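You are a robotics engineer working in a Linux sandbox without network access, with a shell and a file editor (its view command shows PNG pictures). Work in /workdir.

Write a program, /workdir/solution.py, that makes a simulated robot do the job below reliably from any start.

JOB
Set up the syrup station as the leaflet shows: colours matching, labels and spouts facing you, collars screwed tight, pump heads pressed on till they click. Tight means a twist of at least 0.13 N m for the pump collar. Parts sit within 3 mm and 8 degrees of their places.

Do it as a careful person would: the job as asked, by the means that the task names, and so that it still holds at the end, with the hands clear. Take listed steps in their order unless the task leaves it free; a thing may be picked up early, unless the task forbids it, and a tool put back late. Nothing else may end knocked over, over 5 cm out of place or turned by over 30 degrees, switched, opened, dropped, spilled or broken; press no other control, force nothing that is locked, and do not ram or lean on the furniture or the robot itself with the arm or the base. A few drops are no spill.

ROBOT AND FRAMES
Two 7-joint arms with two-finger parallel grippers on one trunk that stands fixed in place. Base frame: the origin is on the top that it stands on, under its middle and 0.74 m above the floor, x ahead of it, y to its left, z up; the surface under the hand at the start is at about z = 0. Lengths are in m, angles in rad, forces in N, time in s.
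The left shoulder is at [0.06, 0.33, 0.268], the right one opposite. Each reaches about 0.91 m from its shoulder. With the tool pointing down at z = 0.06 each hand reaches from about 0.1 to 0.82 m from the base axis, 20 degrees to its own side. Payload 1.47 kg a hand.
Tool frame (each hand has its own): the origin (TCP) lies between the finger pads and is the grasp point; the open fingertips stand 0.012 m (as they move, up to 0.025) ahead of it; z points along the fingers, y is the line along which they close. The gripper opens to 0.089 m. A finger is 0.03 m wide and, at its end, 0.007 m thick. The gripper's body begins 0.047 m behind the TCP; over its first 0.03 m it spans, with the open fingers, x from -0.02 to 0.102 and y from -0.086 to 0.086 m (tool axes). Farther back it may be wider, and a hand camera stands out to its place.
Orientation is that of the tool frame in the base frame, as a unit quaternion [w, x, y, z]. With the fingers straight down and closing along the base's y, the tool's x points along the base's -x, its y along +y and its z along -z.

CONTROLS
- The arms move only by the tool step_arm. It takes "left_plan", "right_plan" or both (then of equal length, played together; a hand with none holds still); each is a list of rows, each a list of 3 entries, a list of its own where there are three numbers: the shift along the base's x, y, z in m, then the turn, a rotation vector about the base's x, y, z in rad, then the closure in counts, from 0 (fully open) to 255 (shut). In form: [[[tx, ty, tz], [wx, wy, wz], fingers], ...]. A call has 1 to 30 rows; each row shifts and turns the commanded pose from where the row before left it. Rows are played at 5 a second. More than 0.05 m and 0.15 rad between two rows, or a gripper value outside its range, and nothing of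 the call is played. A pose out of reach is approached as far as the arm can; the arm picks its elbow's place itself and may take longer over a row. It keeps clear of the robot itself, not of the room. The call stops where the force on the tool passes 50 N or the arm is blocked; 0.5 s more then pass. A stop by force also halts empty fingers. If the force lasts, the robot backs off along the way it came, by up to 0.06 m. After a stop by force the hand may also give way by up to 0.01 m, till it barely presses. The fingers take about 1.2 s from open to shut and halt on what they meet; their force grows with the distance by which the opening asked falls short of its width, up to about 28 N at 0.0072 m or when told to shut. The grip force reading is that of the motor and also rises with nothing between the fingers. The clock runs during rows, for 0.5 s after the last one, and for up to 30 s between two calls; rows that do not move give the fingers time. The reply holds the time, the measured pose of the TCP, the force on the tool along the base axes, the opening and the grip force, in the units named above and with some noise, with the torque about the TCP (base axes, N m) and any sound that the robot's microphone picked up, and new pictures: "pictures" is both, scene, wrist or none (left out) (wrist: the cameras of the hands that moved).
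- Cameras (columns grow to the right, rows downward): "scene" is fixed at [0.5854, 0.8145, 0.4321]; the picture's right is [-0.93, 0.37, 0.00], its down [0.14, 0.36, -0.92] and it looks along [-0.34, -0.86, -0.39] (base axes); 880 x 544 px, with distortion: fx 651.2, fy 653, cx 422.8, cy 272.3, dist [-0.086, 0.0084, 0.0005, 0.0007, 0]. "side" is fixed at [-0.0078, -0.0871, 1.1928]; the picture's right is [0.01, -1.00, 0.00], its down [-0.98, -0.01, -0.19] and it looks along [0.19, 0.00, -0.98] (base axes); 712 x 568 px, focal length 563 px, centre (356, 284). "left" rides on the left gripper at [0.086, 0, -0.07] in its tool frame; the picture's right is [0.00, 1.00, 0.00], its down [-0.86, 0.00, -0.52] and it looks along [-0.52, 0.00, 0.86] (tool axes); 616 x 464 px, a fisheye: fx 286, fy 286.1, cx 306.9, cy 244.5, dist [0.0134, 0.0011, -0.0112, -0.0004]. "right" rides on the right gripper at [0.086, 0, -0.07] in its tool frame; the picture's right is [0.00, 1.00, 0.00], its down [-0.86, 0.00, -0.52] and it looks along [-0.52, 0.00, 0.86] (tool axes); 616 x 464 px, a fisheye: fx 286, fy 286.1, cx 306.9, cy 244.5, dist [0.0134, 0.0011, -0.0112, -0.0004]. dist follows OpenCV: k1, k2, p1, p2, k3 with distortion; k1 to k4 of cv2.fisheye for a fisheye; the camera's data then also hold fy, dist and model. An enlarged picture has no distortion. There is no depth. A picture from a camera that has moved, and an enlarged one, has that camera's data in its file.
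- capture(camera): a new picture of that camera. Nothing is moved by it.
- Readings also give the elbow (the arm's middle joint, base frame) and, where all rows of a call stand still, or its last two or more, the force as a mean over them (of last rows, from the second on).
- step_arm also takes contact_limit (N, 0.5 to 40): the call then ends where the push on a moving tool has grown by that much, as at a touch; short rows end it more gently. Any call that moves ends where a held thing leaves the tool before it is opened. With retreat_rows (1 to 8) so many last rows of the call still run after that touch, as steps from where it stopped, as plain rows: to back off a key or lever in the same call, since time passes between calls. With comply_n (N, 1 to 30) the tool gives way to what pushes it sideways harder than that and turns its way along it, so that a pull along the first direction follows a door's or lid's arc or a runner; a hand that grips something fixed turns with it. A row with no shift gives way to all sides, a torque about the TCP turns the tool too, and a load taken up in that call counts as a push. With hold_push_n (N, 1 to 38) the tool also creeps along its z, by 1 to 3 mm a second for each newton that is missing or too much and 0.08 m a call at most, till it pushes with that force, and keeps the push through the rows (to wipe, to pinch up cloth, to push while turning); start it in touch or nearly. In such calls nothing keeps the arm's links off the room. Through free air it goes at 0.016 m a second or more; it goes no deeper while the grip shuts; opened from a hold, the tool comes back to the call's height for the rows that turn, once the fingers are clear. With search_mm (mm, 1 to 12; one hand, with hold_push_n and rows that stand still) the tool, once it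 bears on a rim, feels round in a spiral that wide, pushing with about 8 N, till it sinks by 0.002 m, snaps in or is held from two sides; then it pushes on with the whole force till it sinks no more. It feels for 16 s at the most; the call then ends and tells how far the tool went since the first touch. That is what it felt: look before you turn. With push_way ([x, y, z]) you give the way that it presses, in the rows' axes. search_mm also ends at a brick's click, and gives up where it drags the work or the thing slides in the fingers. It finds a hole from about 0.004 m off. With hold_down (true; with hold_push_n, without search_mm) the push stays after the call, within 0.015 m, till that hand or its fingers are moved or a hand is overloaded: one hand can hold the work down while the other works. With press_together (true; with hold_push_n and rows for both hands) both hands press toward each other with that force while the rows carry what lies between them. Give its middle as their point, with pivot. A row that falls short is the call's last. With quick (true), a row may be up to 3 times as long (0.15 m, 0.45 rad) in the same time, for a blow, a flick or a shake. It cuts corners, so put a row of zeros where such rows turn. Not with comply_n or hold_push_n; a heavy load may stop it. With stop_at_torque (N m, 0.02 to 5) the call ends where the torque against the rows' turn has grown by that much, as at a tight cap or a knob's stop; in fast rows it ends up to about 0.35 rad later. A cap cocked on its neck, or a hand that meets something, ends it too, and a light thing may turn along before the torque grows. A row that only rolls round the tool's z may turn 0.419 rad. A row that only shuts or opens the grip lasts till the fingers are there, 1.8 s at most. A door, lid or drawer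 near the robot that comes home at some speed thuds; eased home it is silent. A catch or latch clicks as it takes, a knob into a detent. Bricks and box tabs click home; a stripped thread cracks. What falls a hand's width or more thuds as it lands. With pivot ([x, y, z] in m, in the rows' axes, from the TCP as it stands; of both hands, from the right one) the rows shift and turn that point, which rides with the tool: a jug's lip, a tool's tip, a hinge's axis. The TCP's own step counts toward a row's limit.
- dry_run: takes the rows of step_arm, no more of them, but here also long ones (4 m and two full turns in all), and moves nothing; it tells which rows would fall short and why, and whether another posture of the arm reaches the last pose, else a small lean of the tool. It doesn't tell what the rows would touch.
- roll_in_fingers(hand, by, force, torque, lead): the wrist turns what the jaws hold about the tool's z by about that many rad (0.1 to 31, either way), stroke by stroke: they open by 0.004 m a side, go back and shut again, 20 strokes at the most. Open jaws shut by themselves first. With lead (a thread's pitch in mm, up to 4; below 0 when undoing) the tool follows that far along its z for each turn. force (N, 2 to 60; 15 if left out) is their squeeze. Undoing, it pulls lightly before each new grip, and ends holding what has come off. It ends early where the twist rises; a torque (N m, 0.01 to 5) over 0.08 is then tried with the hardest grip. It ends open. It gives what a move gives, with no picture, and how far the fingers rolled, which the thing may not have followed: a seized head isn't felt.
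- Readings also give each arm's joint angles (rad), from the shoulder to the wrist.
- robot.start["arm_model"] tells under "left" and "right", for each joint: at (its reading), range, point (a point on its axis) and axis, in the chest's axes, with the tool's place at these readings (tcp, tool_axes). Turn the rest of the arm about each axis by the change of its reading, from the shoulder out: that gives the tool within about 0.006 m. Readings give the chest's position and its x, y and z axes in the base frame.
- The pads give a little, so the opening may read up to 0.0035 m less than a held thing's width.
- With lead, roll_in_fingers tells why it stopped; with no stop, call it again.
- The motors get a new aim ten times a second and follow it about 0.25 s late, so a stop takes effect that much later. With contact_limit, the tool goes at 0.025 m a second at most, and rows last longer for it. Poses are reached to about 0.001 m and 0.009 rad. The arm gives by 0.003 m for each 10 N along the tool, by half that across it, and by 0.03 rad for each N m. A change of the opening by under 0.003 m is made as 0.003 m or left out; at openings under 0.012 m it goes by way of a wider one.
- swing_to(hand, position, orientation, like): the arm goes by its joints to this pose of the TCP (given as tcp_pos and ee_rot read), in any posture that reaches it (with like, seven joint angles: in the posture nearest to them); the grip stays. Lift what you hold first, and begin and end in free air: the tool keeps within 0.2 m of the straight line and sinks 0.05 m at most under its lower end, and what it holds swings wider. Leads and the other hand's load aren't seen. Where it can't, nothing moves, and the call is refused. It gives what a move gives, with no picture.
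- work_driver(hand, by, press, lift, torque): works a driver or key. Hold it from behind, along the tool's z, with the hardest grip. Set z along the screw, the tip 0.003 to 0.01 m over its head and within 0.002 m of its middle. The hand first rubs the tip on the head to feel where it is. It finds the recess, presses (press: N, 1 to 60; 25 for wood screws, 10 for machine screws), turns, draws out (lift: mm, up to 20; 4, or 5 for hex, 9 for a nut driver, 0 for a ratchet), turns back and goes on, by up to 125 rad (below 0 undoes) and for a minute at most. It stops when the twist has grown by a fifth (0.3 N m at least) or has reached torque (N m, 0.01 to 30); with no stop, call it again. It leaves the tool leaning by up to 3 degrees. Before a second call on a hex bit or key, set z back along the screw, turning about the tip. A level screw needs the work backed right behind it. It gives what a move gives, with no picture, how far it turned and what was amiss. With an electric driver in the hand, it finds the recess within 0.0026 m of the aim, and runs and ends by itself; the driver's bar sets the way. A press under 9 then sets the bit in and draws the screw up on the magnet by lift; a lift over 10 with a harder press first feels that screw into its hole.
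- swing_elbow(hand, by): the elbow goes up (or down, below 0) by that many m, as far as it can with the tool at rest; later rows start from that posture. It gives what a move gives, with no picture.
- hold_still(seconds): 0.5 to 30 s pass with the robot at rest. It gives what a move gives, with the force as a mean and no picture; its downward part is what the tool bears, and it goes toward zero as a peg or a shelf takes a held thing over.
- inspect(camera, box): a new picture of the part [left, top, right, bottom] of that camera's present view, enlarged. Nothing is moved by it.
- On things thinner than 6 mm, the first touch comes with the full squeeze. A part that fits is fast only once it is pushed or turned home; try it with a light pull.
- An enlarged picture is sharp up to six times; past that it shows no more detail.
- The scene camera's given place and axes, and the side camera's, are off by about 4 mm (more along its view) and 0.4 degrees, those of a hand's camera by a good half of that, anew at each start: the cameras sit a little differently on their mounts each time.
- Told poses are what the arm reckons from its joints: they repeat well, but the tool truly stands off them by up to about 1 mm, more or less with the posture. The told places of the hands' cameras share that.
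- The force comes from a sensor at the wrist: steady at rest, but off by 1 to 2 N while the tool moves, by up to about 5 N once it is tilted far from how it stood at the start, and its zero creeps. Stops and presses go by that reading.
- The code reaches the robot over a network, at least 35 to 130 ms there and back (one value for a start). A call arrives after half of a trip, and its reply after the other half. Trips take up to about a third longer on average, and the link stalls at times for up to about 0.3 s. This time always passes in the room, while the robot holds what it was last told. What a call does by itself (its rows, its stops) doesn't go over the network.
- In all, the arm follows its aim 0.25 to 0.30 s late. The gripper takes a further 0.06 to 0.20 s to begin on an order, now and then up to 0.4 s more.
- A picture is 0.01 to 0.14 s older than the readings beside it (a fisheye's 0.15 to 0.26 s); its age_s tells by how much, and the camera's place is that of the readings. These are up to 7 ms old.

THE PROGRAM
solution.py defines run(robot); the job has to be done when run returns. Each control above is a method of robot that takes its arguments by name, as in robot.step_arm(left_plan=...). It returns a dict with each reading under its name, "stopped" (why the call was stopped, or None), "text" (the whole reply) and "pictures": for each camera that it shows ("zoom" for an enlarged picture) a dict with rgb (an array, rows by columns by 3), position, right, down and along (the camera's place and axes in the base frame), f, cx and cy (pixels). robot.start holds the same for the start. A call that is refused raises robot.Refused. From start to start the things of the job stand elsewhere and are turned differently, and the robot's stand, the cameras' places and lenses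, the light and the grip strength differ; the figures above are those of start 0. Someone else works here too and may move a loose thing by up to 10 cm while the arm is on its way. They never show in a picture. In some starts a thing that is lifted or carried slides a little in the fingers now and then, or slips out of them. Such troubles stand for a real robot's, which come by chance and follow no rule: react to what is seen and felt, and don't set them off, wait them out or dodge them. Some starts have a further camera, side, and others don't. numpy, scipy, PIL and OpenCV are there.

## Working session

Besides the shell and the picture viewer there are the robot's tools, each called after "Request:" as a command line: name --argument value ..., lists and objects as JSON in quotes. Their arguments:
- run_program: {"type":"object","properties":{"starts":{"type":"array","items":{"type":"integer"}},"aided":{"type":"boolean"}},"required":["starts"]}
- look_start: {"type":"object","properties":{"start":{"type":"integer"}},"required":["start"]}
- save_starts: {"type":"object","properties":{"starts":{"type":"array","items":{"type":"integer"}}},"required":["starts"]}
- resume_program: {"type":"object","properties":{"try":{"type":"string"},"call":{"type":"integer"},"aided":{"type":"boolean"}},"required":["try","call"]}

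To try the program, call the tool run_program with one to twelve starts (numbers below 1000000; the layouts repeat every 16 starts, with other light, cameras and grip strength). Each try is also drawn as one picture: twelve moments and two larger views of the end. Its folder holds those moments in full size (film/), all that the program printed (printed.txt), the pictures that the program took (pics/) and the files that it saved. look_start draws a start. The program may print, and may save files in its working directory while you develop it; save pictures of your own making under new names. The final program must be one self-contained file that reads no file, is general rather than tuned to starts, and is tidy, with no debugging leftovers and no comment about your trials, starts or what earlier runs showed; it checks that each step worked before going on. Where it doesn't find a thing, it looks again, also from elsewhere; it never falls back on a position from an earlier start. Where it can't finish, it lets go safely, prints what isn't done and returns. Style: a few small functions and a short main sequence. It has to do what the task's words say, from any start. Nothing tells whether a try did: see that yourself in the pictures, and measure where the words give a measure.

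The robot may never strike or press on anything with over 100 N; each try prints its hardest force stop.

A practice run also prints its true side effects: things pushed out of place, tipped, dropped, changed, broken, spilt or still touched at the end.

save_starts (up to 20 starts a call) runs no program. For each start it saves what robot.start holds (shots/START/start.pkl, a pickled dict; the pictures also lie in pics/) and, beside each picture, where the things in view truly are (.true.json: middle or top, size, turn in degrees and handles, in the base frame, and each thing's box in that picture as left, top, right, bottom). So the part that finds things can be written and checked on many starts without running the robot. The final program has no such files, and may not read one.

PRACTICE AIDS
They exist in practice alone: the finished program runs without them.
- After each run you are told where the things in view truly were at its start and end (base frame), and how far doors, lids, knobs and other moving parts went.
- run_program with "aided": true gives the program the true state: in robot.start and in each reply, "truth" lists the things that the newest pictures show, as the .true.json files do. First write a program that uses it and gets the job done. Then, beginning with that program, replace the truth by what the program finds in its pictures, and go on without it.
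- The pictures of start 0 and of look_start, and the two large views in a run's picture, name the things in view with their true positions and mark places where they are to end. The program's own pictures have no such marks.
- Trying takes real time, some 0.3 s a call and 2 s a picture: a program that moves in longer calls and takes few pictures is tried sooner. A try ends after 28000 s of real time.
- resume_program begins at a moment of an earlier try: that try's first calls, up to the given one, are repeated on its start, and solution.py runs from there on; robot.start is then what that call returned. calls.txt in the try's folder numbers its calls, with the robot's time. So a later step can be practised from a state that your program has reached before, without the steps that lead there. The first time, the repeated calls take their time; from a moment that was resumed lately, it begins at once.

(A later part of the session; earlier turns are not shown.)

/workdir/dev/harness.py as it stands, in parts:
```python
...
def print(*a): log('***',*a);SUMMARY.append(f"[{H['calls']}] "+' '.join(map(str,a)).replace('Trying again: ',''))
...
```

View /workdir/dev/t.png

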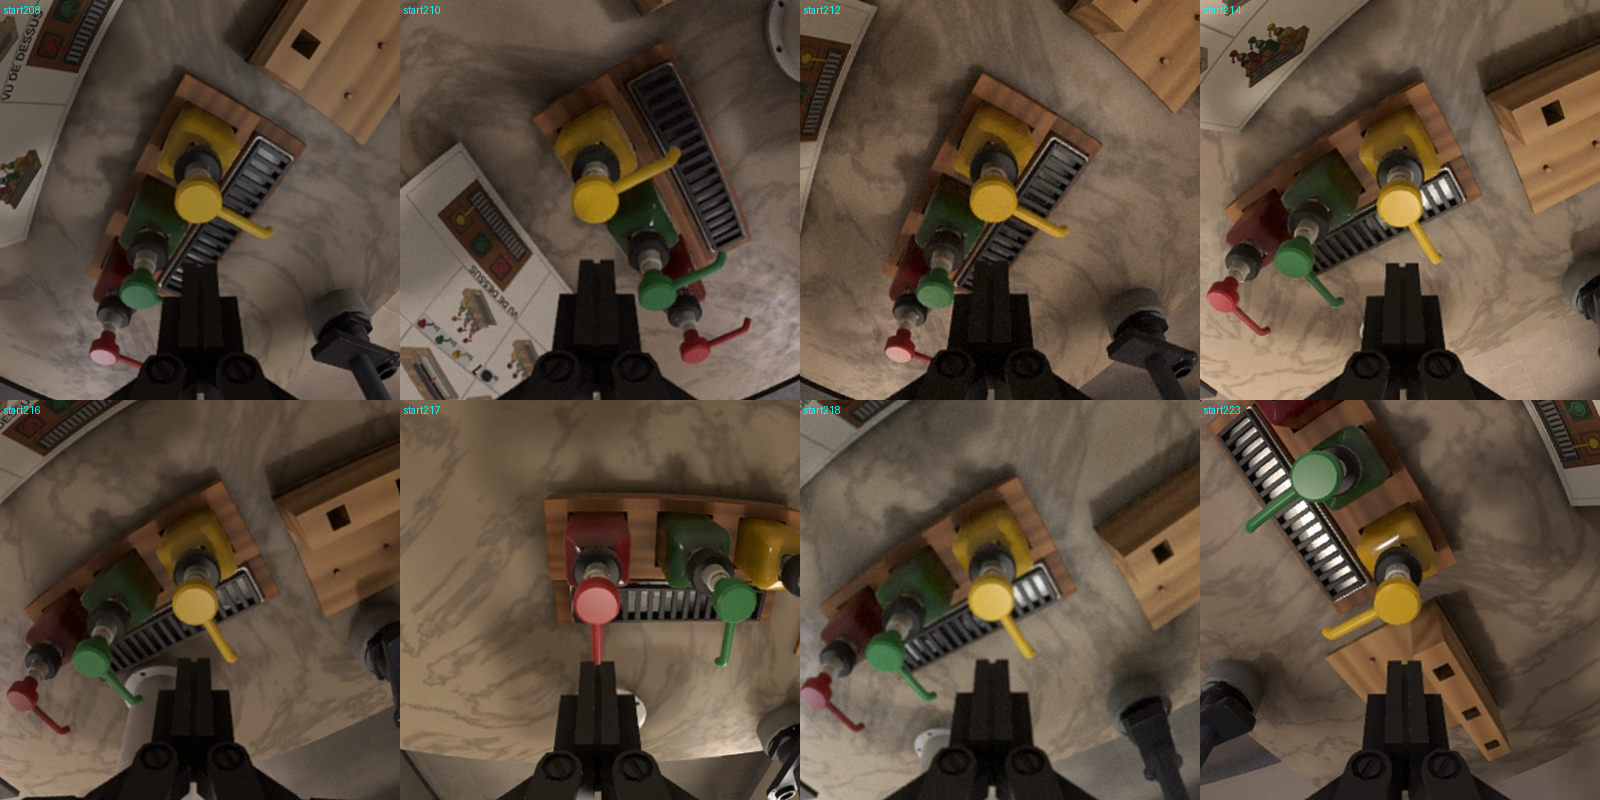

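```bash
. /workdir/dev/env; cd /workdir; python - <<'E'
import glob,itertools
import numpy as np
for d in sorted(glob.glob('runs/04[23]_start*')):
    L=[l.split() for l in open(d+'/calls.txt')]
    t=np.array([float(l[1]) for l in L]);n=[l[3] for l in L];dt=np.diff(t,prepend=0)
    last=max(i for i,x in enumerate(n) if x=='roll_in_fingers')
    out=[];i=last+1
    for k,g in itertools.groupby(range(last+1,len(n)),key=lambda i:n[i]):
        g=list(g)
        if k=='step_arm' and len(g)>=9 and n[g[0]-1]=='inspect': out.append(g)
    print(d[5:],[len(g) for g in out])
    if '210' in d:
        for g in out: print('    ',g[0]+1,dt[g].round(1))
E
echo; grep -h "PUSH.*snap" runs/040_start*/log.txt | cut -c1-70 | head -30; grep -h "proud -> .* head" runs/040_start*/log.txt | awk '{print $7}' | tr '\n' ' '
```

```text
042_start193 [12, 11, 13]
042_start195 [12, 11, 12]
042_start197 [12, 13, 12]
042_start199 [11, 11, 13]
042_start203 [11, 13, 13]
042_start204 [13, 11, 12]
042_start205 [11, 13, 13]
042_start206 [12, 12, 11]
043_start208 [12, 12, 12]
043_start210 [12, 11, 12]
     756 [0.9 2.3 1.6 4.6 2.3 2.2 2.3 2.7 1.  5.3 1.8 1. ]
     828 [1.  1.4 1.7 4.6 2.3 2.3 2.4 1.5 5.5 1.9 0.8]
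     887 [2.  1.5 1.6 4.6 2.3 2.2 2.3 2.5 1.  5.7 1.8 0.9]
043_start212 [11, 11, 11]
043_start214 [13, 13, 11]
043_start216 [12, 12, 12]
043_start217 [12, 12, 13]
043_start218 [12, 13, 12]
043_start223 [11, 13, 12]

[709 1245s] PUSH 32 None [array([345. ,  37.9, 211.4])] ["left joints 
[785 1350s] PUSH 20 None [array([346.4, -49.9, 211.5])] ["left joints 
[870 1487s] PUSH 26 None [array([ 344.7, -138.5,  211.7])] ["left join
[742 1320s] PUSH 26 None [array([246.1, 340.4, 210.7])] ["left joints 
[809 1418s] PUSH 26 None [array([247.3, 249.9, 211.2])] ["right joints
[883 1522s] PUSH 32 None [array([245. , 163.7, 210.8])] ["left joints 
[763 1388s] PUSH 26 None [array([339.9, 236.5, 211.1])] ["left joints 
[835 1489s] PUSH 32 None [array([342.1, 144.5, 210.5])] ["right joints
[902 1589s] PUSH 32 None [array([343.2,  60.7, 210.8])] ["left joints 
[719 1320s] PUSH 26 None [array([ 246.5, -159.8,  211. ])] ["left join
[795 1438s] PUSH 26 None [array([ 245.6, -250.3,  210.4])] ["left join
[862 1557s] PUSH 26 None [array([ 247.9, -337.6,  210.2])] ["right joi
[710 1215s] PUSH 32 None [array([350.6, 337.7, 210.7])] ["left joints 
[789 1333s] PUSH 26 None [array([346.1, 164.2, 210.8])] ["left joints 
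[1059 1887s] PUSH 26 None [array([345.6, 252.2, 211. ])] ["left joints
[803 1458s] PUSH 26 None [array([346.5, 238.2, 211. ])] ["left joints 
[869 1560s] PUSH 26 None [array([346. , 148.1, 211.1])] ["right joints
[942 1679s] PUSH 26 None [array([344.8,  59.6, 210.8])] ["right joints
[750 1308s] PUSH 26 None [array([345.6,  40. , 211.2])] ["left joints 
[820 1423s] PUSH 32 None [array([345.2, -50.1, 211. ])] ["right joints
[887 1520s] PUSH 32 None [array([ 345.9, -137.3,  211.5])] ["left join
[708 1227s] PUSH 20 None [array([ 346.5, -159.6,  210.8])] ["left join
[780 1330s] PUSH 20 None [array([ 346.8, -248.4,  210.9])] ["right joi
[859 1442s] PUSH 20 None [array([ 348.1, -335.9,  210.8])] ["right joi
5.6 -0.4 4.7 -0.1 5.1 -0.4 4.4 -0.9 4.5 -0.6 4.5 -1.0 4.6 -0.8 4.4 -1.1 4.7 -1.0 5.0 -1.0 4.4 -1.0 3.9 -1.7 4.8 -1.2 4.0 -0.9 4.6 -0.8 4.2 -0.9 4.5 -0.7 4.3 -1.0 4.7 -0.5 4.6 -0.5 5.0 -0.3 4.5 -1.2 3.2 -1.0 3.2 -1.2 
```

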